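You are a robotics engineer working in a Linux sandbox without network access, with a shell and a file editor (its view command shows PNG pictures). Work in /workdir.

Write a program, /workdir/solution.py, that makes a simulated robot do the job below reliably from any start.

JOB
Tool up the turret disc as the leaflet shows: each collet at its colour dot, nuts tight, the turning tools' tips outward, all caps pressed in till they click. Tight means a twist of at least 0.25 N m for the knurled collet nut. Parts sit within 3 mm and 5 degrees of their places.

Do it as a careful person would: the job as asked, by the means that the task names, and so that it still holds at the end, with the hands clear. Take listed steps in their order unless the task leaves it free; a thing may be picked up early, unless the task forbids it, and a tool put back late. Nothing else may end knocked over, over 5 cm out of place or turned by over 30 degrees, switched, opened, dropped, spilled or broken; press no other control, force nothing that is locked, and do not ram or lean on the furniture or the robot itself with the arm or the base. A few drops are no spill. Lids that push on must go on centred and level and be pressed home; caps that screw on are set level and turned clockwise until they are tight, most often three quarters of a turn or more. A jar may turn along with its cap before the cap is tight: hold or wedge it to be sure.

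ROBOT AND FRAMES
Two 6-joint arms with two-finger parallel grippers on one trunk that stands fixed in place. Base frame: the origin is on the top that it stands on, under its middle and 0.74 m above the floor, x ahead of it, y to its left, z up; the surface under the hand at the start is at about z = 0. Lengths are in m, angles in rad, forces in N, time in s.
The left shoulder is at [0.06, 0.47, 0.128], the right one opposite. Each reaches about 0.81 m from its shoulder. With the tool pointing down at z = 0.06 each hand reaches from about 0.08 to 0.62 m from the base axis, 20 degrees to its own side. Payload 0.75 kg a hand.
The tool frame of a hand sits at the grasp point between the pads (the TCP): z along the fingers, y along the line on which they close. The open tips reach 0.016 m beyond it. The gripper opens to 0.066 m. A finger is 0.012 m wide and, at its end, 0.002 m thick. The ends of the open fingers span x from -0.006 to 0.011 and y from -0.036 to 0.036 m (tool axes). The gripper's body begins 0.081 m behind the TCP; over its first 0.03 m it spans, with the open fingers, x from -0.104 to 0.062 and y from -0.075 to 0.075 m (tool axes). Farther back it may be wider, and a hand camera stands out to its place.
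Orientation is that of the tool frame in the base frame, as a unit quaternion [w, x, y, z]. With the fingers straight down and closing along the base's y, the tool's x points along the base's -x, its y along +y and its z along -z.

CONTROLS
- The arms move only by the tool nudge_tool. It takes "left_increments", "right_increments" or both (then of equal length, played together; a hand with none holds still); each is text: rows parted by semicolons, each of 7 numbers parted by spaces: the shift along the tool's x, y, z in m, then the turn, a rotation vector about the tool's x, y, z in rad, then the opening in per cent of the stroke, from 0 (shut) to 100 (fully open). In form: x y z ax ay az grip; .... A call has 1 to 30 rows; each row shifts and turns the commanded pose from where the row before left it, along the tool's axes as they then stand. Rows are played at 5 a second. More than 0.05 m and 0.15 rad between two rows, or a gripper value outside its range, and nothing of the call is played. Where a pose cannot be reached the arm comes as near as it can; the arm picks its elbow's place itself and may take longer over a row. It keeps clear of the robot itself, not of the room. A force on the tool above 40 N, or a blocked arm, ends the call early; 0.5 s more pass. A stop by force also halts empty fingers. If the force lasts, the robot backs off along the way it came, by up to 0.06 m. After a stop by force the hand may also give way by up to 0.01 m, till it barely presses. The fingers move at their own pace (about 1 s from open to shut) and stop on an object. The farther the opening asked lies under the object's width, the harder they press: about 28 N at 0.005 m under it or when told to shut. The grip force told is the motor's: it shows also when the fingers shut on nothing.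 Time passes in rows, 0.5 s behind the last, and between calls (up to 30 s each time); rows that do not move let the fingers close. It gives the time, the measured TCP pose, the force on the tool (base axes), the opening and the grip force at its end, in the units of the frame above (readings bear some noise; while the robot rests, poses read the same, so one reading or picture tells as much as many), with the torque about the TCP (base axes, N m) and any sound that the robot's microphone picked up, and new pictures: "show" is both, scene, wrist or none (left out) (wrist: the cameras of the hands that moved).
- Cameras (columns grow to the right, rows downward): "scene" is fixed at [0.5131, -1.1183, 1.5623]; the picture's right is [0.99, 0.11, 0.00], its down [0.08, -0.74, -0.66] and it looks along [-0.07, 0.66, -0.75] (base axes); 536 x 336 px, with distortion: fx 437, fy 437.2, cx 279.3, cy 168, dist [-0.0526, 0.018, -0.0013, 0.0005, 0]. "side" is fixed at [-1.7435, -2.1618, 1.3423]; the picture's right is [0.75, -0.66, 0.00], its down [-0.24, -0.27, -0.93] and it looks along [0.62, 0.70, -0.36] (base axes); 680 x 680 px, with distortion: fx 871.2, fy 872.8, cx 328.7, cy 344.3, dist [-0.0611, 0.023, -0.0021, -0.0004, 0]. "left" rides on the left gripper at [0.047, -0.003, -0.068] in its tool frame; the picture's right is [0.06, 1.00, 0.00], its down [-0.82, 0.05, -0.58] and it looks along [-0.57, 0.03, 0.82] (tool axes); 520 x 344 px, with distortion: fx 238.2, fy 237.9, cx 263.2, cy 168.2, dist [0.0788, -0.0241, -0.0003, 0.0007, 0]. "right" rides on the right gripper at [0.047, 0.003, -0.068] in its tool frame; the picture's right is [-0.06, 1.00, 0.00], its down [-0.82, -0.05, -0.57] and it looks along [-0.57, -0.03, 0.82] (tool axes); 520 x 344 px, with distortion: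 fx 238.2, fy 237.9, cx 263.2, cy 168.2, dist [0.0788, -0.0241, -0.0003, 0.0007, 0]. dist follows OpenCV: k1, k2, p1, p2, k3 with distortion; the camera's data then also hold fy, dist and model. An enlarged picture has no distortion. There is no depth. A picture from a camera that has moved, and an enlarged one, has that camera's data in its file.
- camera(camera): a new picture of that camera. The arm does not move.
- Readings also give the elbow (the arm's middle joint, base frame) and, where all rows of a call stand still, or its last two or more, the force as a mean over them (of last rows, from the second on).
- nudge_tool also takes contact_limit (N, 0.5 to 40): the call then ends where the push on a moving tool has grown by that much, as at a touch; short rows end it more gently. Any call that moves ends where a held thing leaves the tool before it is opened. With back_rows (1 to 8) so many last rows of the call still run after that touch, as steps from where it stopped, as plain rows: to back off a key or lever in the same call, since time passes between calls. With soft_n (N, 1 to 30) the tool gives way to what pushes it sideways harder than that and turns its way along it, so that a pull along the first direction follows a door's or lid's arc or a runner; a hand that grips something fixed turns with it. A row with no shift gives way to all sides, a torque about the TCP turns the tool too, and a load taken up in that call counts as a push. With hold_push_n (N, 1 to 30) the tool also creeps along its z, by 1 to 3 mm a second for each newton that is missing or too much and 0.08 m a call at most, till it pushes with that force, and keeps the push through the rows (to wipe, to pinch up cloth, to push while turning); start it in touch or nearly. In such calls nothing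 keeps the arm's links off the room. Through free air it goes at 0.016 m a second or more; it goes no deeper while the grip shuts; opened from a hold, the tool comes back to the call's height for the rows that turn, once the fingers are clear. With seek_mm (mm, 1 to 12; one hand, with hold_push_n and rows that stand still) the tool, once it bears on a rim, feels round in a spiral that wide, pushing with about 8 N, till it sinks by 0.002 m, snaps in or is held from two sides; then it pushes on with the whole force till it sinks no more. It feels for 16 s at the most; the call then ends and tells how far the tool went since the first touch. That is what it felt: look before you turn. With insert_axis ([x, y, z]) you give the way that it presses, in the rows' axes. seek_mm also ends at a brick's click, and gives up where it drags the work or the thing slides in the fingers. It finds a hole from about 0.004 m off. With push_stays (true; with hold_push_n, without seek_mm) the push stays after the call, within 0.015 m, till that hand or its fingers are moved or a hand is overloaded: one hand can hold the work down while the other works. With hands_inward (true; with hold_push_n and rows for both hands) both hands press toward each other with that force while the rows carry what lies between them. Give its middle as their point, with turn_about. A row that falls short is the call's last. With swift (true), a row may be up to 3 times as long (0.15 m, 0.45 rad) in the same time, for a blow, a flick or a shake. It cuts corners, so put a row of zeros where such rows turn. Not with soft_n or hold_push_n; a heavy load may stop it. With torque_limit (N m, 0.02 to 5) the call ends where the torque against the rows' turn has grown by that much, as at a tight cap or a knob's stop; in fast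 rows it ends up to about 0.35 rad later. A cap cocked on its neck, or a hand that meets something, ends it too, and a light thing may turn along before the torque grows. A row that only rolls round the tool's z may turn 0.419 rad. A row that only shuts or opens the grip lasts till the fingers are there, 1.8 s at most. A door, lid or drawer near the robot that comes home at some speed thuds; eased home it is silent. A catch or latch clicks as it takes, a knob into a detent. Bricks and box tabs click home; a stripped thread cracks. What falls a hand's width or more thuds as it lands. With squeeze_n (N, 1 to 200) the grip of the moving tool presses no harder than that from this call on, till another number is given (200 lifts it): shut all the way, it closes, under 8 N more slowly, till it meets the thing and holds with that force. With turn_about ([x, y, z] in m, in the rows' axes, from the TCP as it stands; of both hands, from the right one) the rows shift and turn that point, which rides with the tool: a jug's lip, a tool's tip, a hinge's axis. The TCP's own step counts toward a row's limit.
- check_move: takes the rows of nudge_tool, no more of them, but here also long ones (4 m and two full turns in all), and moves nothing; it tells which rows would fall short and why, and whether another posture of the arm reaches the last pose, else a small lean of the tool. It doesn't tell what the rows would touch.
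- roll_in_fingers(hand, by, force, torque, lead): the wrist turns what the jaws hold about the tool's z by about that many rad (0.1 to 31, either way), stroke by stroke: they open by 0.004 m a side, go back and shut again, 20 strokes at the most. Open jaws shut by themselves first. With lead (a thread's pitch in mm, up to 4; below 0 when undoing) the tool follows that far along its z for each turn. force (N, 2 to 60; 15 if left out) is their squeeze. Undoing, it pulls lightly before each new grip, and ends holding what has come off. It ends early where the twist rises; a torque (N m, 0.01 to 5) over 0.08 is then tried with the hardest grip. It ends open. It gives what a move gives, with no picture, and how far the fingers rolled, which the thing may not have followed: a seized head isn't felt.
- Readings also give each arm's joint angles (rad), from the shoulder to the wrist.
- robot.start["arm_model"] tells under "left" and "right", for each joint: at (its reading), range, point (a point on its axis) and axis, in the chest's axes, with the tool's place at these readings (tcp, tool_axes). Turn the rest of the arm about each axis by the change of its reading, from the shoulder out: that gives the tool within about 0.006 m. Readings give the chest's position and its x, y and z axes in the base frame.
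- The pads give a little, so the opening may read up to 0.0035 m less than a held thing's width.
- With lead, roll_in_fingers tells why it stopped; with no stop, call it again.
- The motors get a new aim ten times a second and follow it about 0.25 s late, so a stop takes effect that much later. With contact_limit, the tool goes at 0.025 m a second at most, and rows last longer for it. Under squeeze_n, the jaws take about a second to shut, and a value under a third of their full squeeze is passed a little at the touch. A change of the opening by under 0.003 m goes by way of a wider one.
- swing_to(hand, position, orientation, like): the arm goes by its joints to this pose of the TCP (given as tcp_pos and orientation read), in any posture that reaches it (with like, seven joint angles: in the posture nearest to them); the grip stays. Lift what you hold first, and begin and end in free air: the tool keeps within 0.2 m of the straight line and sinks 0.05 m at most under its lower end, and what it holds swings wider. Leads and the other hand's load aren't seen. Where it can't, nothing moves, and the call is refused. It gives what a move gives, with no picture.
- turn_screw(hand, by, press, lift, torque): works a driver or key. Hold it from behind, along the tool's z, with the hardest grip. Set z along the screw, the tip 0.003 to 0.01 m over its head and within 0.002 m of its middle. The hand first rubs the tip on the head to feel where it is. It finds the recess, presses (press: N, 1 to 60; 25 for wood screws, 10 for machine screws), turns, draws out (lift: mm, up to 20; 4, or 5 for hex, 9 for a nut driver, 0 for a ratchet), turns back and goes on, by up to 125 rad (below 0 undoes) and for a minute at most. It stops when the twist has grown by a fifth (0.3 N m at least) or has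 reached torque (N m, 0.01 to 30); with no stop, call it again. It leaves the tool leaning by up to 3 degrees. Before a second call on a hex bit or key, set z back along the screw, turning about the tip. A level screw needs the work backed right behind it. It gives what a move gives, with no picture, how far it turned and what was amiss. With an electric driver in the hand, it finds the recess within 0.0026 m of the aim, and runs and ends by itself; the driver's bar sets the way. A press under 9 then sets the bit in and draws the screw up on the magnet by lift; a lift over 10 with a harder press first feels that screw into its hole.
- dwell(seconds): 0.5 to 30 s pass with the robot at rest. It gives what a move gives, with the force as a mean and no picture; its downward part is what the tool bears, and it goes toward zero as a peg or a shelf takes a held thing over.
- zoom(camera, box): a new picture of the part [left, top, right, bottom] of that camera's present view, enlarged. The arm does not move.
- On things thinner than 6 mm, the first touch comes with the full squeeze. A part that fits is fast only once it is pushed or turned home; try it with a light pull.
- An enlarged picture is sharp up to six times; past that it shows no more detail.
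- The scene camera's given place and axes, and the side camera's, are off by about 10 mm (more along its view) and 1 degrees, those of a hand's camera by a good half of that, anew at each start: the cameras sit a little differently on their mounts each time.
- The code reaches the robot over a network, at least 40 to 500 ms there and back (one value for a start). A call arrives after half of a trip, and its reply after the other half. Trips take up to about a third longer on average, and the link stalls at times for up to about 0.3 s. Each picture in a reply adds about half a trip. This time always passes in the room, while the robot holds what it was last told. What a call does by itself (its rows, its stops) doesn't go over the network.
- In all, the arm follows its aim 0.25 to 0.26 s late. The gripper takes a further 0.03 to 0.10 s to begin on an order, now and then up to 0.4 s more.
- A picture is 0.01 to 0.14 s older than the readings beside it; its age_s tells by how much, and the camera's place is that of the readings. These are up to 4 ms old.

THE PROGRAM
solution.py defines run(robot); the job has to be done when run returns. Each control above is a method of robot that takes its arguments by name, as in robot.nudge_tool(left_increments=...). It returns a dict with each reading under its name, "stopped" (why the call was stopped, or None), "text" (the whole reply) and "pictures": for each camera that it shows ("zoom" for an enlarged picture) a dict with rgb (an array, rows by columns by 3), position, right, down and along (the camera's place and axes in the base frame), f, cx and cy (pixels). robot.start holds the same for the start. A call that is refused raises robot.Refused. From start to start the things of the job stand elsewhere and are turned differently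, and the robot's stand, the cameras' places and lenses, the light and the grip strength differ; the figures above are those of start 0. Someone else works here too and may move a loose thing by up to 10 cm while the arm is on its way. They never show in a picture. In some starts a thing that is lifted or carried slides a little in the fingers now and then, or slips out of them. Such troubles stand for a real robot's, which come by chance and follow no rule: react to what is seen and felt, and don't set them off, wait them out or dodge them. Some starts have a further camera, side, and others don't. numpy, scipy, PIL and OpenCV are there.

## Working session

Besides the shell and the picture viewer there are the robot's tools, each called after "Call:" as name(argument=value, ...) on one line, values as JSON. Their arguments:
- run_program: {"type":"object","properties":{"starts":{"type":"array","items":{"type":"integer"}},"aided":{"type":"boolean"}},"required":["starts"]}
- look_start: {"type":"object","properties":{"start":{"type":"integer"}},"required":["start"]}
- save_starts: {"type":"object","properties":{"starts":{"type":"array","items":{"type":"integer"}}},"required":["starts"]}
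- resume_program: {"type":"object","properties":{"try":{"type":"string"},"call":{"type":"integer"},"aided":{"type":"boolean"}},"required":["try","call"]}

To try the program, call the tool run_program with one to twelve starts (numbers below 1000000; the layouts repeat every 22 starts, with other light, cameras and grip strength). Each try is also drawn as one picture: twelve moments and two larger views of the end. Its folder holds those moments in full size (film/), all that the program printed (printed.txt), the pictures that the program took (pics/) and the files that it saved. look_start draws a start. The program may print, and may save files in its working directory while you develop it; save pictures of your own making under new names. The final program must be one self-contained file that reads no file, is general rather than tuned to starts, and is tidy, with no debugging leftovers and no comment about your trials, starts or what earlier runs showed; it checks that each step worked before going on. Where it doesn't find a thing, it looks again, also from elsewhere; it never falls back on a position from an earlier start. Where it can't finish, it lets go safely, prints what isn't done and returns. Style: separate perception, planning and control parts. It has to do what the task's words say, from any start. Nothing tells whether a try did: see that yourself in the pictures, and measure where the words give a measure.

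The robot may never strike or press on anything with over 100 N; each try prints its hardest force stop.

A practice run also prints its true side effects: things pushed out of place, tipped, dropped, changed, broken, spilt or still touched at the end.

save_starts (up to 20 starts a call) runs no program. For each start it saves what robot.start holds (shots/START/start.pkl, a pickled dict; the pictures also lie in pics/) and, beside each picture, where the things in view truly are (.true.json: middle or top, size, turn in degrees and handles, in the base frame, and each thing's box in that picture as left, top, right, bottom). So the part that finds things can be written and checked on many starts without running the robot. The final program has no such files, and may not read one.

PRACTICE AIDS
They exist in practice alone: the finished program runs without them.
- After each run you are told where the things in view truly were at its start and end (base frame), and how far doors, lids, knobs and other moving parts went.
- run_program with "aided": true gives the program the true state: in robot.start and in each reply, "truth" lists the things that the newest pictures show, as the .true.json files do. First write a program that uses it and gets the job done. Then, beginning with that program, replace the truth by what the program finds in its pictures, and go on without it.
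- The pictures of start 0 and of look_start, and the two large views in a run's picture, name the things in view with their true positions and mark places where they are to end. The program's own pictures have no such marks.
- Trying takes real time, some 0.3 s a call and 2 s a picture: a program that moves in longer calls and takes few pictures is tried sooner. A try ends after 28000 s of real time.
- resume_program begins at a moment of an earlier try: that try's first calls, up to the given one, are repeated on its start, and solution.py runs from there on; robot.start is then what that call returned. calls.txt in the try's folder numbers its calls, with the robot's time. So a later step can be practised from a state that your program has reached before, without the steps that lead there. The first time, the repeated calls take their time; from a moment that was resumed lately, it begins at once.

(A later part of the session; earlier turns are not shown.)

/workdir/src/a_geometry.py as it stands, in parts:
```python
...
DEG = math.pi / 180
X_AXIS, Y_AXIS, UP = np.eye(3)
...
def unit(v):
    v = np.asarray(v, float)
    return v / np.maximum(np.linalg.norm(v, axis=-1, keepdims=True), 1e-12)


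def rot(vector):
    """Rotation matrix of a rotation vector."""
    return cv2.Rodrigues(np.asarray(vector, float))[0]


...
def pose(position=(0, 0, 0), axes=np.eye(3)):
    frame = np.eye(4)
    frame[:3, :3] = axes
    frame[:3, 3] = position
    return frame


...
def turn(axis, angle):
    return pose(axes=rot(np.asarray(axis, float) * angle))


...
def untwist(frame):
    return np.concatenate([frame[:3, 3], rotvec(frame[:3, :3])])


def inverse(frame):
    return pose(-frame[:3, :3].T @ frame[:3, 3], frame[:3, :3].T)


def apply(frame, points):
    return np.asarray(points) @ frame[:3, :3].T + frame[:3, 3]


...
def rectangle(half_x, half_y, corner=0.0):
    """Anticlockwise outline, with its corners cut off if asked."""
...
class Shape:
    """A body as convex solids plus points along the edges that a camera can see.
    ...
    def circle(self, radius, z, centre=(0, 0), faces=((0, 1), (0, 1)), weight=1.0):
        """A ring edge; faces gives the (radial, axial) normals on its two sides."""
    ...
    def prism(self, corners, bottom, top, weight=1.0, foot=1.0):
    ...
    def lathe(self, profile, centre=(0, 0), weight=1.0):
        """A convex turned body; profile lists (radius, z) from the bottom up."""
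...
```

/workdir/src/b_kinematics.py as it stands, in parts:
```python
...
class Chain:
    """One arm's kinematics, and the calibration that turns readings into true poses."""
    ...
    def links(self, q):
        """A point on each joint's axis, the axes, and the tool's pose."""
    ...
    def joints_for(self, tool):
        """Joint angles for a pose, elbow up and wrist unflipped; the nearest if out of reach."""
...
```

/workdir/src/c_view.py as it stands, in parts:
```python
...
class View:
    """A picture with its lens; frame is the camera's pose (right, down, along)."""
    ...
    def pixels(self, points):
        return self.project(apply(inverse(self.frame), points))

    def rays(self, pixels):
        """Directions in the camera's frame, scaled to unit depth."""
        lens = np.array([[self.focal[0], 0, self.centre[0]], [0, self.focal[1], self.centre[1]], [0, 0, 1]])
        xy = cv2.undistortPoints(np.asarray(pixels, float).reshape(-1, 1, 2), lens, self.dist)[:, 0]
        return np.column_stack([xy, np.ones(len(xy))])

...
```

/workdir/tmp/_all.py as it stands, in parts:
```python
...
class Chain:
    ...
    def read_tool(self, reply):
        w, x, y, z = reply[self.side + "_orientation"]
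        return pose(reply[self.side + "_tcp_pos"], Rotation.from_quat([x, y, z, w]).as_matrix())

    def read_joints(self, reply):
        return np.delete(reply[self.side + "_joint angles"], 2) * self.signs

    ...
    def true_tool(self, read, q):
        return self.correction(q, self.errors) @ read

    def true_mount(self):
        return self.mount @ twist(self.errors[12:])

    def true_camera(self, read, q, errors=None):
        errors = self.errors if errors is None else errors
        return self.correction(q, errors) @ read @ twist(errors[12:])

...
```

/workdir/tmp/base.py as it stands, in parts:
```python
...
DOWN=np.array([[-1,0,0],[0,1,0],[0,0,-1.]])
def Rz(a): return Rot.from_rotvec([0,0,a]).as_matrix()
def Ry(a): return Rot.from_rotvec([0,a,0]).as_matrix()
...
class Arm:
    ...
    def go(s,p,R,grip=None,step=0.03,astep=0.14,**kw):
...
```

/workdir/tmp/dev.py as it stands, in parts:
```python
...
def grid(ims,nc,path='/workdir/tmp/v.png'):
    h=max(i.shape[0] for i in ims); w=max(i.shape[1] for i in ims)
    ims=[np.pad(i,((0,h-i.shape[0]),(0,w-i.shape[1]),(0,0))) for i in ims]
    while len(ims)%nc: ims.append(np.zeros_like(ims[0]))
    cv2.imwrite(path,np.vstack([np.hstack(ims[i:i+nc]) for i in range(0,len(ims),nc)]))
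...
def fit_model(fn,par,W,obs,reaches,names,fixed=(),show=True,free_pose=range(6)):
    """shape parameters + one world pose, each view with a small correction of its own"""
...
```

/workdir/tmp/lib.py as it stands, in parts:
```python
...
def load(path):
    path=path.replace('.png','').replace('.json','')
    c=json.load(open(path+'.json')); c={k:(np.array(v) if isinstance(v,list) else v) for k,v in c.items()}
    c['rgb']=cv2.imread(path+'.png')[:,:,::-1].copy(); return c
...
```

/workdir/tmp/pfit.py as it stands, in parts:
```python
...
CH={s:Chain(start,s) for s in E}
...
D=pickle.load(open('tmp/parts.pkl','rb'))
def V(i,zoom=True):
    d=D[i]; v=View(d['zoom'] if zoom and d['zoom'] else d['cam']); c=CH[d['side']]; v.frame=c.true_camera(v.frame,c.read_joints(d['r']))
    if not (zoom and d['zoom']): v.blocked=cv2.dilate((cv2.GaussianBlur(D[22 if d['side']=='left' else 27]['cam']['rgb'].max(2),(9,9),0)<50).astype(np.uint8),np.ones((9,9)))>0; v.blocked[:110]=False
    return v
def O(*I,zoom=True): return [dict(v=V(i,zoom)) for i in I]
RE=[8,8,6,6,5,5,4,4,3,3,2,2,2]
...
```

View /workdir/tmp/v.png

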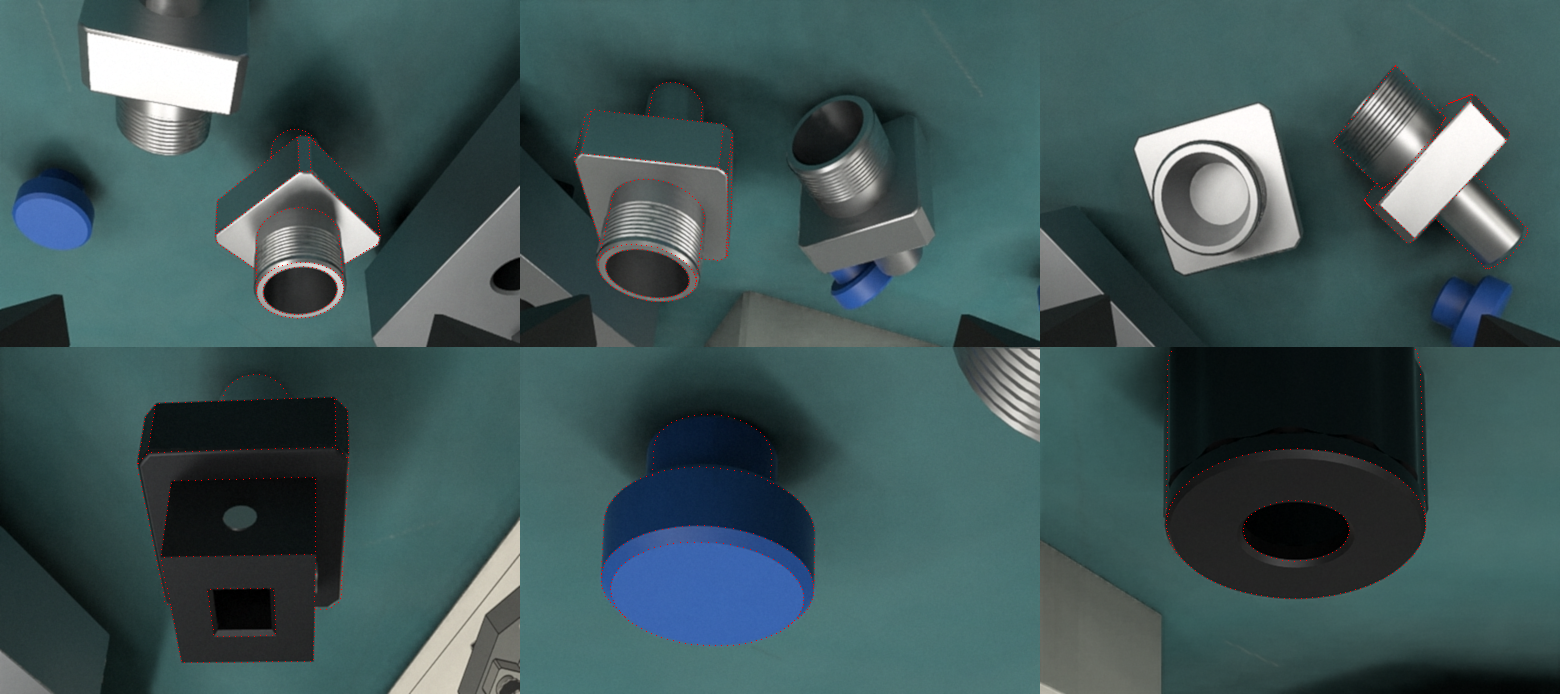

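```bash
cd /workdir
cat > tmp/x.py <<'E'
__name__='x'; exec(open('/workdir/tmp/pfit.py').read())
def rect(i,c,z,half,res,zoom=False):
    v=V(i,zoom); g=np.arange(-half,half,res)/1000
    X=np.stack(np.broadcast_arrays(c[0]+g[None,:],c[1]-g[:,None],z),-1)
    uv=v.pixels(X).astype(np.float32); return cv2.remap(v.rgb[:,:,::-1].copy(),uv,None,cv2.INTER_CUBIC)
grid([rect(12,(.42,.37),.034,150,.6),rect(11,(.42,.37),.034,150,.6),rect(34,(.425,-.194),.028,150,.6)],3)
E
python3 tmp/x.py
```

```text
(no output)
```

View /workdir/tmp/v.png

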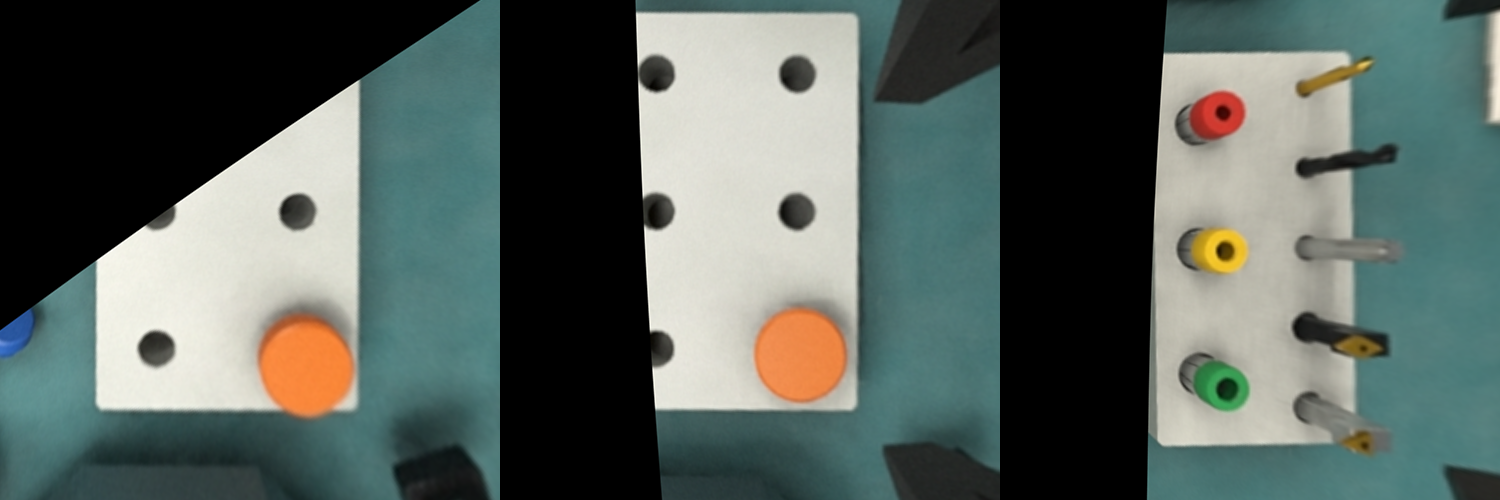

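```bash
cd /workdir; cat > tmp/x.py <<'E'
__name__='x'; exec(open('/workdir/tmp/pfit.py').read())
def plate(hx,hy,px,py,r,h):
    s=Shape(3.).prism(rectangle(hx,hy,2),-h,0,foot=0.5)
    for i in(-1,1):
        for j in(-1,0,1):
            if (i,j)!=(1,-1): s.circle(r,0,(i*px,j*py))
    return s
def rack(hx,hy,h,cx,tx,r1,r2,r3,r4,rc):
    s=Shape(3.).prism(rectangle(hx,hy,2),-h,0,foot=0.5)
    for y,r in zip((96,48,0,-48,-96),(r1,r2,r3,r4,r4)): s.circle(r,0,(tx,y))
    return s
def collet(r0,z0,r1,z1,r,top,c,rh): return Shape(1.).lathe([(r0,z0),(r1,z1)]).lathe([(r,z1),(r,top-c),(r-c,top)]).circle(rh,top)
def hole(r0,r1,d): return Shape(.6).circle(r0,0).circle(r1,-d)
def tool(h,l,z1,z2): return Shape(1.).prism(rectangle(h,h),26,z1,foot=0).prism(rectangle((l+h)/2,h)+((l-h)/2,0),z1,z2)
ims=[]
fit_model(plate,[78.5,119,42,82,10.5,34],pose((.407,.393,.033)),O(11,12,13,14),[4,4,3,3,2,2,2],'hx hy px py r h'.split())
fit_model(rack,[60,118,28,-33,33,5,6,7,9,12],pose((.427,-.194,.027)),O(32,33,34),[5,5,4,4,3,3,2,2,2],'hx hy h cx tx r1 r2 r3 r4 rc'.split(),fixed=['cx','rc'])
p,W,im=fit_model(cap,[19.5,8,25,20,1.5],pose((.449,.311,.033)),O(15,16,17),[12,10]+RE,'rs z1 r top c'.split(),fixed=['top'],free_pose=[0,1,2]); ims+=[im[1]]
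p,W,im=fit_model(collet,[10.5,9,12,25,12.5,35,1,5],pose((.394,-.119,.018)),O(35,36),[12,10]+RE,'r0 z0 r1 z1 r top c rh'.split(),fixed=['top','z0'],free_pose=[0,1,2]); ims+=[im[1]]
p,W,im=fit_model(collet,[10.5,9,12,25,12.5,35,1,7],pose((.394,-.269,.018)),O(37,38),[12,10]+RE,'r0 z0 r1 z1 r top c rh'.split(),fixed=['top','z0'],free_pose=[0,1,2]); ims+=[im[0]]
p,W,im=fit_model(tool,[6,14,54,67],pose((.460,-.242,.002))@turn(UP,math.pi),O(41,42,43,44,45),RE,'h l z1 z2'.split(),fixed=['z2'],free_pose=[0,1,2,5]); ims+=[im[3]]
p,W,im=fit_model(tool,[6,14,54,67],pose((.460,-.290,.002))@turn(UP,math.pi),O(41,42,43,44,45),RE,'h l z1 z2'.split(),fixed=['z2'],free_pose=[0,1,2,5]); ims+=[im[0]]
v=V(18); ims.append(v.rgb[:,:,::-1].copy())
grid(ims,3)
E
python3 tmp/x.py
```

```text
plate hx=78.58 hy=118.90 px=42.12 py=82.18 r=10.51 h=34.00 | rms 0.14 at [405.972 393.382  34.789] tilt 0.1 yaw -0.2
rack hx=60.13 hy=117.90 h=25.78 cx=-33.00 tx=32.18 r1=5.16 r2=5.73 r3=7.70 r4=9.23 rc=12.00 | rms 0.18 at [ 427.433 -192.976   27.483] tilt 0.5 yaw 0.8
cap rs=19.88 z1=7.57 r=25.95 top=20.00 c=1.98 | rms 0.33 at [447.85  311.812  37.643] tilt 0.0 yaw 0.0
collet r0=10.72 z0=9.00 r1=12.41 z1=23.83 r=12.38 top=35.00 c=0.96 rh=5.10 | rms 0.31 at [ 393.056 -117.956   18.436] tilt 0.0 yaw 0.0
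collet r0=10.79 z0=9.00 r1=12.36 z1=23.77 r=12.32 top=35.00 c=0.94 rh=7.10 | rms 0.29 at [ 393.411 -268.487   18.764] tilt 0.0 yaw 0.0
tool h=5.85 l=13.68 z1=55.96 z2=67.00 | rms 0.36 at [ 459.14  -240.77     0.039] tilt 0.0 yaw -179.3
tool h=5.88 l=13.67 z1=55.92 z2=67.00 | rms 0.34 at [ 459.559 -288.638    0.131] tilt 0.0 yaw -179.1
```

View /workdir/tmp/v.png

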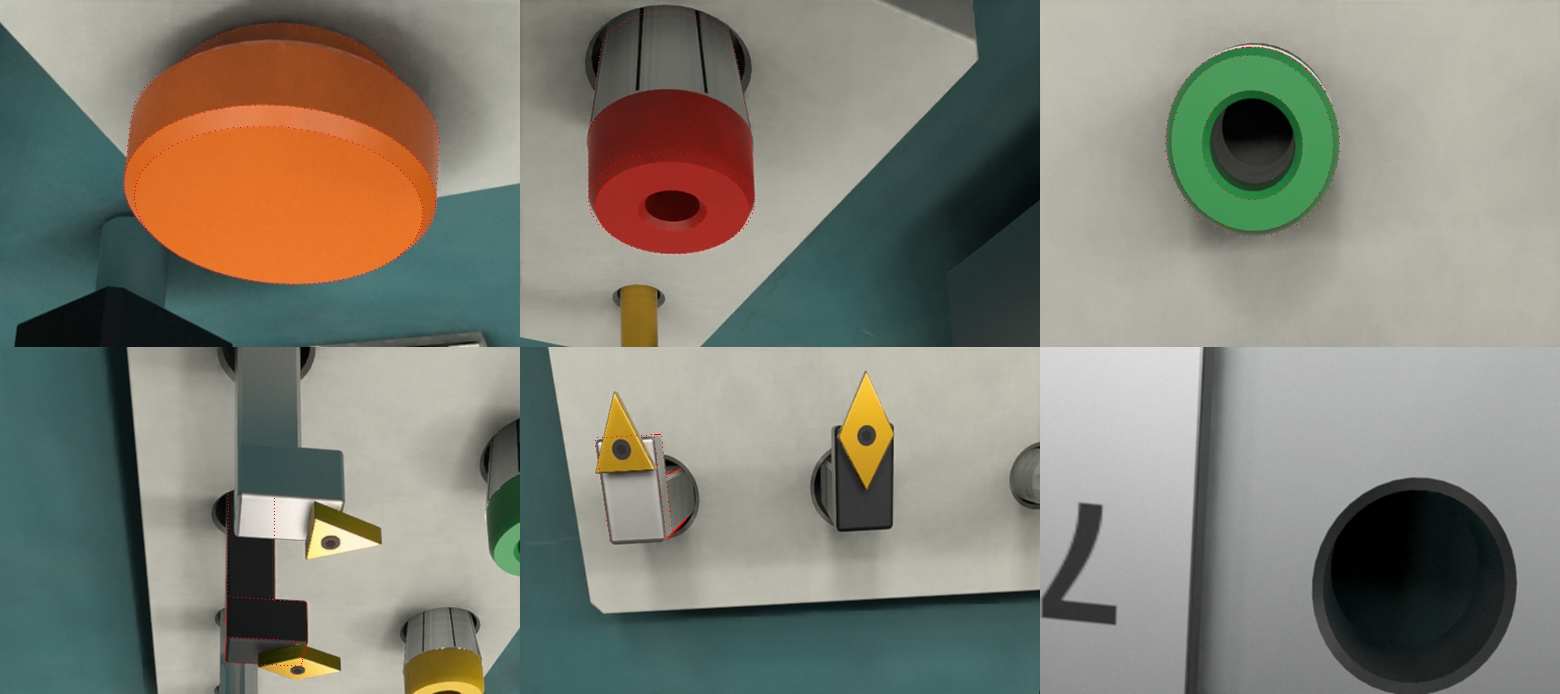

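```bash
cd /workdir
cat > tmp/x.py <<'E'
__name__='x'; exec(open('/workdir/tmp/pfit.py').read())
ims=[]
for i in(22,24): 
    im=D[i]['cam']['rgb'][:,:,::-1]; im=(255*(im/255.)**0.5).astype(np.uint8); im=cv2.resize(im,None,fx=1.5,fy=1.5,interpolation=cv2.INTER_CUBIC); ims.append(im)
for i in(23,24): 
    im=D[i]['zoom']['rgb'][:,:,::-1]; im=(255*(im/255.)**0.5).astype(np.uint8); im=cv2.resize(im,None,fx=1.5,fy=1.5,interpolation=cv2.INTER_CUBIC); ims.append(im)
grid(ims,2); print([D[i]['r'][D[i]['side']+'_finger_gap'] for i in range(22,32)])
E
python3 tmp/x.py
```

```text
[0.0659, 0.04, 0.0159, 0.0, 0.0659, 0.0659, 0.04, 0.017, 0.0, 0.0659]
```

View /workdir/tmp/v.png

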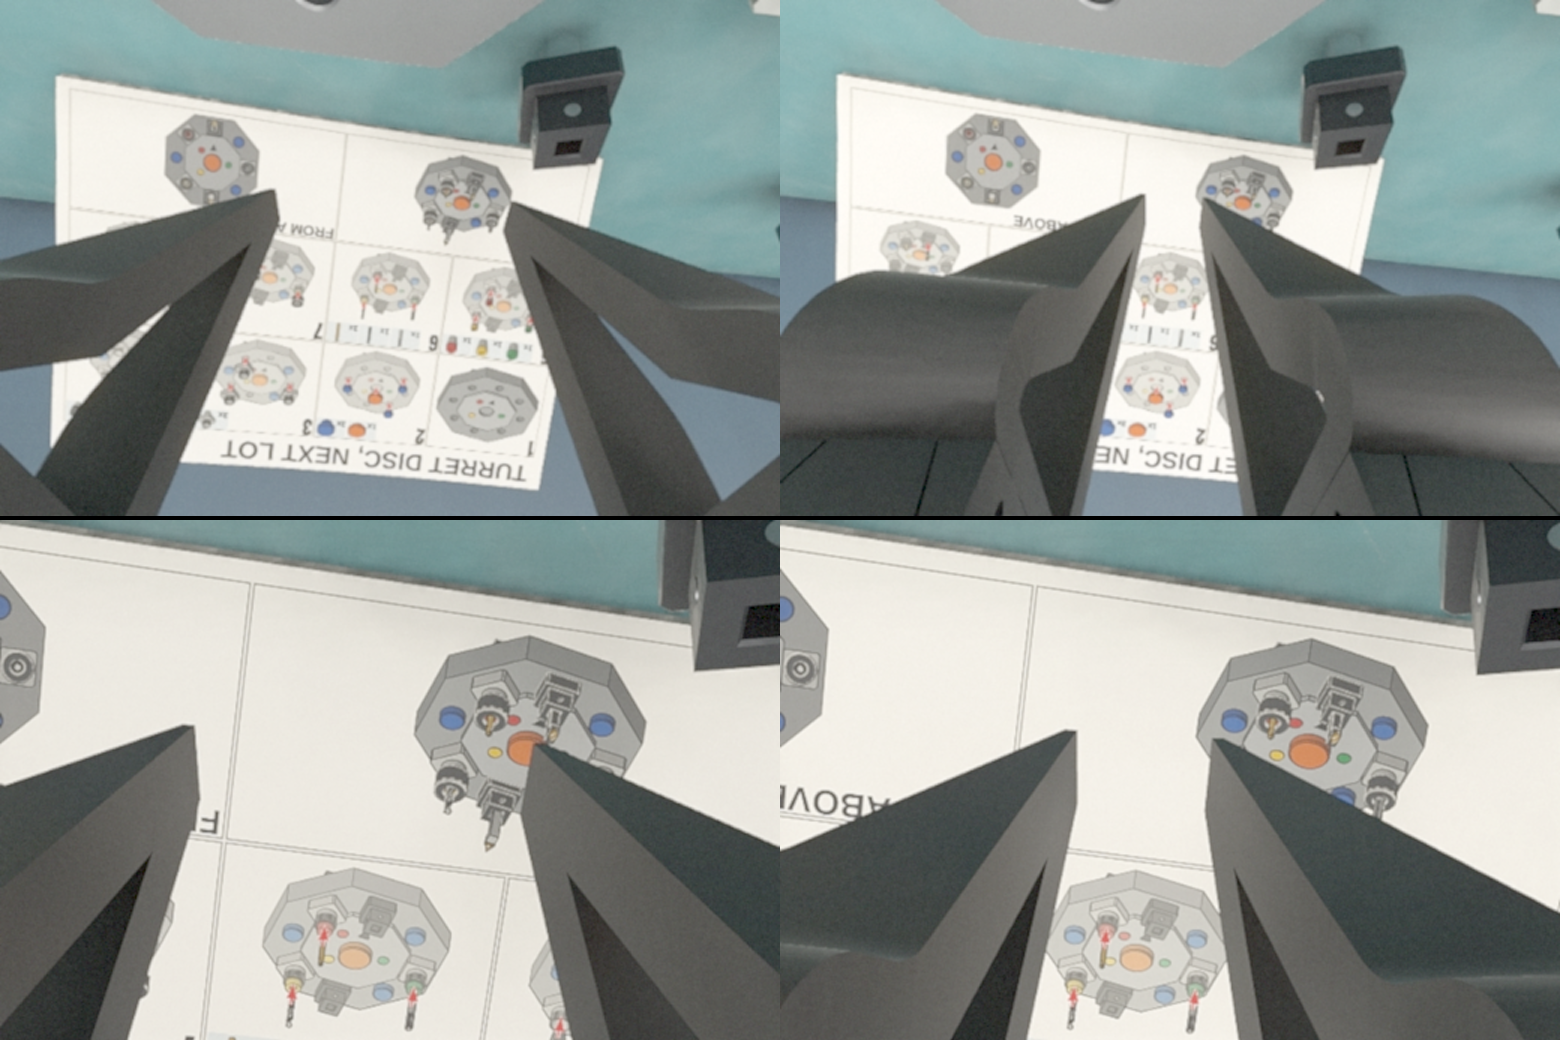

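```bash
cd /workdir; cat > tmp/x.py <<'E'
__name__='x'; exec(open('/workdir/tmp/pfit.py').read())
M=CH['left'].true_mount(); print(M[:3,3]*1000)
def ray(i,zoom,u,v):
    vw=View(D[i]['zoom' if zoom else 'cam']); return unit(M[:3,:3]@vw.rays([[(u+.5)/1.5-.5,(v+.5)/1.5-.5]])[0]), D[i]['r']['left_finger_gap']/2
def tri(obs):
    A=np.zeros((3,3)); b=np.zeros(3)
    for sgn,(d,h) in obs:
        F=np.diag([1,sgn,1]); o=F@M[:3,3]-[0,h,0]; d=F@d; P=np.eye(3)-np.outer(d,d); A+=P; b+=P@o
    return np.linalg.solve(A,b)*1000
def plane(sgn,r):
    d,h=r; o=M[:3,3]; return (o+d*(sgn*h-o[1])/d[1])*1000
for n,a,b,c in (('near',((275,190),(511,203)),((193,207),(533,223)),((297,211),(434,218))),('far',((279,222),(506,232)),((200,277),(522,289)),((297,283),(425,288))),('apex',((251,243),(533,258)),((151,334),(568,353)),((265,342),(456,348)))):
    obs=[(s,ray(i,z,*p[k])) for i,z,p in((22,0,a),(23,1,b),(24,1,c)) for k,s in enumerate((-1,1))]
    print(n,tri(obs),tri([o for o in obs if o[0]<0]),tri([o for o in obs if o[0]>0]))
print('bend',tri([(-1,ray(24,1,138,436)),(1,ray(24,1,598,457))]),plane(-1,ray(22,0,102,357)),plane(1,ray(22,0,671,377)))
print('far edge',plane(-1,ray(22,0,160,515)),plane(1,ray(22,0,600,515)))
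print('outer root',tri([(-1,ray(24,0,165,275)),(1,ray(24,0,620,297))]))
E
python3 tmp/x.py
cat tmp/base.py > solution.py; cat >> solution.py <<'E'
import pickle
def run(robot):
    L=Arm(robot,'left'); R=Arm(robot,'right'); data=[]
    R.go([0.3,-0.3,0.28],DOWN)
    R.go([0.22,-0.12,0.20],Rz(np.pi/2)@Ry(-0.9)@DOWN)
    for yaw,g,y in((0,100,0.1),(-np.pi/2,100,0.12),(-np.pi/4,20,0.1),(np.pi/2,100,0.12)):
        L.go([0.22,y,0.16],Rz(yaw)@DOWN,grip=g)
        r=robot.nudge_tool(left_increments='0 0 0 0 0 0 %d'%g,right_increments='0 0 0 0 0 0 100',show='wrist')
        data.append(r)
    # how close may the hands come?
    L.go([0.25,0.05,0.22],DOWN,grip=50)
    R.go([0.25,-0.15,0.19],Rz(np.pi/2)@Ry(-1.4)@DOWN,grip=20)
    for y in(-0.08,-0.04,0,0.02):
        r=R.go([0.25,y,0.18],Rz(np.pi/2)@Ry(-1.4)@DOWN,show='wrist'); print(r['right_tcp_pos'],r['left_tcp_pos'],[l for l in r['text'].split('\n') if not l.startswith(('t:','left_','right_','chest'))])
    r=R.go([0.25,0.05,0.18],Rz(np.pi/2)@Ry(-1.4)@DOWN,show='wrist',contact_limit=15); print(r['right_tcp_pos'],r['left_tcp_pos'],[l for l in r['text'].split('\n') if not l.startswith(('t:','left_','right_','chest'))])
    for a in(1.2,1.0,0.8):
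        r=R.go([0.25,0.05,0.18],Rz(np.pi/2)@Ry(-a)@DOWN,show='both',contact_limit=15); print(a,r['right_tcp_pos'],r['left_tcp_pos'],[l for l in r['text'].split('\n') if not l.startswith(('t:','left_','right_','chest'))])
        if r['stopped']: break
    pickle.dump(data,open('hand.pkl','wb'))
E
```

```text
[ 52.232  -1.866 -74.59 ]
near [ 8.705  0.008 17.432] [ 8.552 -0.143 17.326] [ 8.578  0.306 18.134]
far [ 0.799 -0.514 14.647] [-0.533 -0.504 16.264] [ 1.245 -0.237 14.554]
apex [ 2.793  1.746 -0.925] [1.645 1.787 0.427] [ 3.154  2.002 -1.112]
bend [ 22.613   4.204 -40.023] [ 16.709 -32.95  -46.683] [ 17.325  32.95  -46.258]
far edge [-13.815 -32.95  -50.651] [-10.249  32.95  -50.083]
outer root [ 23.413  20.099 -39.597]
```

Call:
run_program(starts=[44])

```text
start 44: the program ran to its end; ended at 40 s after 18 calls; force stops 0; side effects: none; picture: runs/011_start44/film.png
truly, at the start (base frame, m): collet holder middle [0.351, 0.59, 0.037], turned -6.0 degrees; red collet middle [0.386, -0.119, 0.038], turned -90.0 degrees; gold spot drill middle [0.452, -0.098, 0.037], turned -90.0 degrees; collet holder middle [0.215, 0.288, 0.023], turned 144.0 degrees; yellow collet middle [0.386, -0.194, 0.038], turned -90.0 degrees; black twist drill middle [0.452, -0.146, 0.042], turned -90.0 degrees; collet holder middle [0.226, 0.214, 0.037], turned -161.0 degrees; green collet middle [0.386, -0.269, 0.038], turned -90.0 degrees; silver reamer middle [0.452, -0.194, 0.041], turned -90.0 degrees; turning holder middle [0.626, 0.483, 0.037], turned 120.0 degrees; black facing tool middle [0.443, -0.242, 0.039], turned -90.0 degrees; turning holder middle [0.532, 0.228, 0.037], turned -162.0 degrees; silver threading tool middle [0.444, -0.29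, 0.039], turned -90.0 degrees; knurled collet nut middle [0.208, 0.031, 0.013], turned -90.0 degrees; knurled collet nut middle [0.293, -0.125, 0.013], turned 59.0 degrees; knurled collet nut middle [0.248, -0.215, 0.013], turned 95.0 degrees
truly, at the end (base frame, m): collet holder middle [0.351, 0.59, 0.037], turned -6.0 degrees; red collet middle [0.386, -0.119, 0.038], turned -90.0 degrees; gold spot drill middle [0.452, -0.098, 0.037], turned -90.0 degrees; collet holder middle [0.215, 0.288, 0.023], turned 144.0 degrees; yellow collet middle [0.386, -0.194, 0.038], turned -90.0 degrees; black twist drill middle [0.452, -0.146, 0.042], turned -90.0 degrees; collet holder middle [0.226, 0.214, 0.037], turned -161.0 degrees; green collet middle [0.386, -0.269, 0.038], turned -90.0 degrees; silver reamer middle [0.452, -0.194, 0.041], turned -90.0 degrees; turning holder middle [0.626, 0.483, 0.037], turned 120.0 degrees; black facing tool middle [0.443, -0.242, 0.039], turned -90.0 degrees; turning holder middle [0.532, 0.228, 0.037], turned -162.0 degrees; silver threading tool middle [0.444, -0.29, 0.039], turned -90.0 degrees; knurled collet nut middle [0.208, 0.031, 0.013], turned -90.0 degrees; knurled collet nut middle [0.293, -0.125, 0.013], turned 59.0 degrees; knurled collet nut middle [0.248, -0.215, 0.013], turned 95.0 degrees
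[0.248, -0.0821, 0.1816] [0.2496, 0.0514, 0.2202] ["right joints allow a turn about the tool's z of: [5.411, -0.524]"]
[0.2474, -0.0418, 0.1812] [0.2497, 0.0513, 0.2203] ["right joints allow a turn about the tool's z of: [5.411, -0.524]"]
[0.2475, -0.0027, 0.181] [0.2498, 0.051, 0.2203] ["right joints allow a turn about the tool's z of: [5.411, -0.524]"]
[0.2482, 0.0165, 0.1812] [0.2498, 0.0509, 0.2203] ["right joints allow a turn about the tool's z of: [5.411, -0.524]"]
[0.2494, 0.0477, 0.1815] [0.2498, 0.0507, 0.2204] ["right joints allow a turn about the tool's z of: [5.411, -0.524]"]
1.2 [0.2582, 0.0444, 0.1688] [0.2573, 0.056, 0.2227] ["right joints allow a turn about the tool's z of: [5.236, -0.873]", "stopped in row 2 (right hand): the force on the tool changed by as much as was asked (hand on the other arm); the commanded pose now lies on the row's line, as far along as the tool got"]
```

```bash
cd /workdir; cp $(ls -d runs/*start44 | tail -1)/hand.pkl tmp/; python3 - <<'E'
exec(open('/workdir/tmp/dev.py').read())
D=pickle.load(open('tmp/hand.pkl','rb'))
grid([cv2.resize((255*(r['pictures']['right']['rgb'][::-1,::-1,::-1]/255.)**0.55).astype(np.uint8),None,fx=1.4,fy=1.4) for r in D],2)
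E
```

```text
(no output)
```

View /workdir/tmp/v.png

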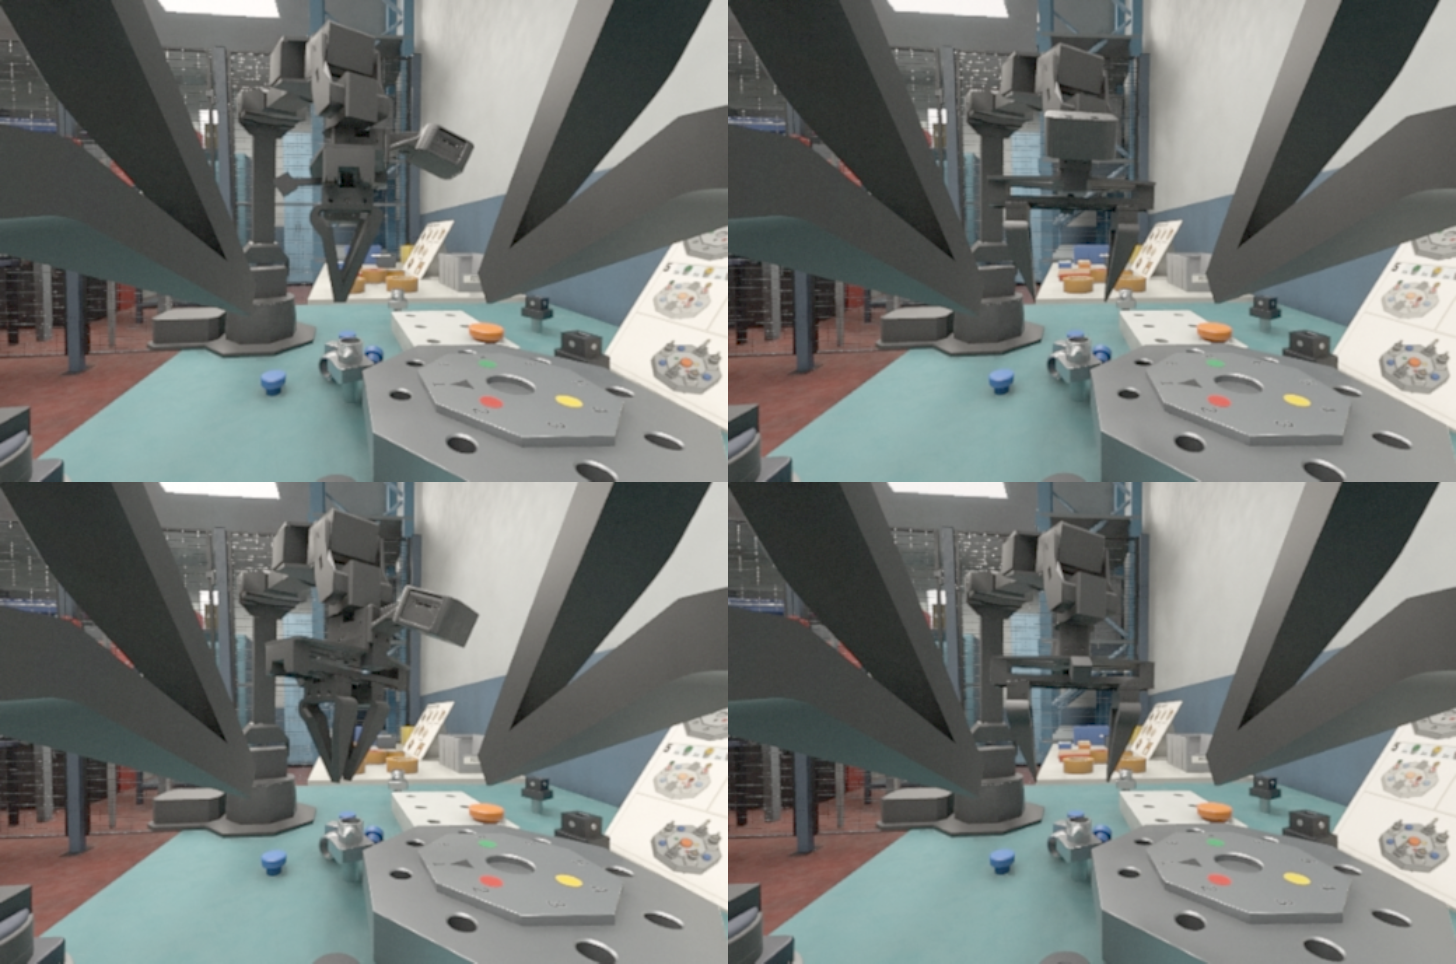

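```bash
cd /workdir; cat > tmp/x.py <<'E'
__name__='x'; exec(open('/workdir/tmp/pfit.py').read())
CH['left'].errors[0]=1.127*DEG
H=pickle.load(open('tmp/hand.pkl','rb')); ims=[]
for i,ax,off in((0,0,-0.03),(0,0,0.0),(1,1,0.0),(1,1,-0.09)):
    r=H[i]; v=View(r['pictures']['right']); c=CH['right']; v.frame=c.true_camera(v.frame,c.read_joints(r)); c=CH['left']; T=c.true_tool(c.read_tool(r),c.read_joints(r))
    a=np.arange(-140,100,0.65)/1000 if ax==0 else np.arange(-120,120,0.65)/1000; z=np.arange(-250,40,0.65)/1000
    X=np.zeros((len(z),len(a),3)); X[...,ax]=a[None]; X[...,2]=z[:,None]; X[...,1-ax]=off
    im=cv2.remap((255*(v.rgb[:,:,::-1]/255.)**0.55).astype(np.uint8),v.pixels(apply(T,X)).astype(np.float32),None,cv2.INTER_CUBIC)
    for t in range(-240,130,20):
        u=int((t/1000-a[0])/0.00065); w=int((t/1000-z[0])/0.00065)
        for t2 in range(-240,40,20): cv2.circle(im,(u,int((t2/1000-z[0])/0.00065)),1,(0,0,255) if t and t2 else (0,255,255),-1)
        if t%40==0: cv2.putText(im,str(t),(u-10,440),0,0.35,(0,0,255),1); cv2.putText(im,str(t),(0,w+4),0,0.35,(0,0,255),1)
    ims.append(im)
grid(ims,4)
E
python3 tmp/x.py
```

```text
(no output)
```

View /workdir/tmp/v.png

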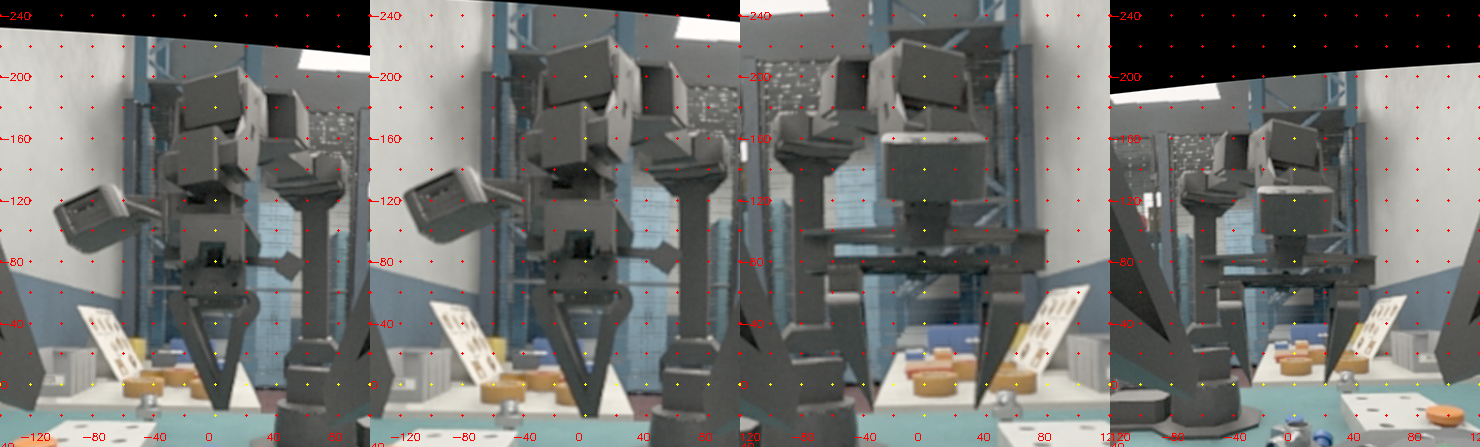

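```bash
cd /workdir
cat src/a_geometry.py src/b_kinematics.py src/c_view.py > solution.py; cat >> solution.py <<'E'
import pickle
DOWN=np.diag([-1.,1,-1])
def run(robot):
    data=[]; C={s:Chain(robot.start,s) for s in('left','right')}; cur={s:C[s].read_tool(robot.start) for s in C}
    def go(s,T,show='none'):
        c=C[s]; q0=c.joints_for(cur[s]); q1=c.joints_for(T)
        for n in range(1,60):
            P=[cur[s]]+[c.links(q0+(q1-q0)*(i+1)/n)[2] for i in range(n)]
            rows=[untwist(inverse(a)@b) for a,b in zip(P,P[1:])]
            if all(np.linalg.norm(r[:3])<0.048 and np.linalg.norm(r[3:])<0.145 for r in rows): break
        rows=[' '.join('%.5f'%v for v in r)+' 100' for r in rows+[np.zeros(6)]]; cur[s]=P[-1]
        for i in range(0,len(rows),30): r=robot.nudge_tool(**{s+'_increments':';'.join(rows[i:i+30])},show=show if i+30>=len(rows) else 'none')
        return r
    def viewpose(s,r,h,az,pitch):
        az*=DEG; R=rot(UP*az)@rot(-Y_AXIS*pitch*DEG)@DOWN
        eye=C[s].shoulder*[1,1,0]+[r*math.cos(az),r*math.sin(az),h]
        return pose(eye-R@[0.047,0,-0.068],R)
    go('right',viewpose('right',0.2,0.4,0,0))
    for s,views in(('left',[(0.33,0.37,-58,12),(0.33,0.37,-30,12),(0.33,0.37,2,12),(0.25,0.42,28,0),(0.25,0.42,-10,0),(0.25,0.42,-45,0),(0.25,0.42,-82,0),(0.13,0.43,-75,-5),(0.13,0.43,-15,-5),(0.13,0.43,42,-5)]),
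                   ('right',[(0.33,0.37,20,12),(0.33,0.37,50,12),(0.33,0.37,78,12),(0.25,0.42,88,0),(0.25,0.42,52,0),(0.25,0.42,15,0),(0.13,0.43,70,-5)])):
        for v in views:
            r=go(s,viewpose(s,*v),'wrist'); data.append(dict(side=s,cam=r['pictures'][s],r={k:x for k,x in r.items() if k!='pictures'}))
            if 'short' in r['text'] or r['stopped']: print('trouble',s,v,r['stopped'])
    pickle.dump(dict(data=data,start=robot.start),open('survey.pkl','wb'))
E
```

```text
(no output)
```

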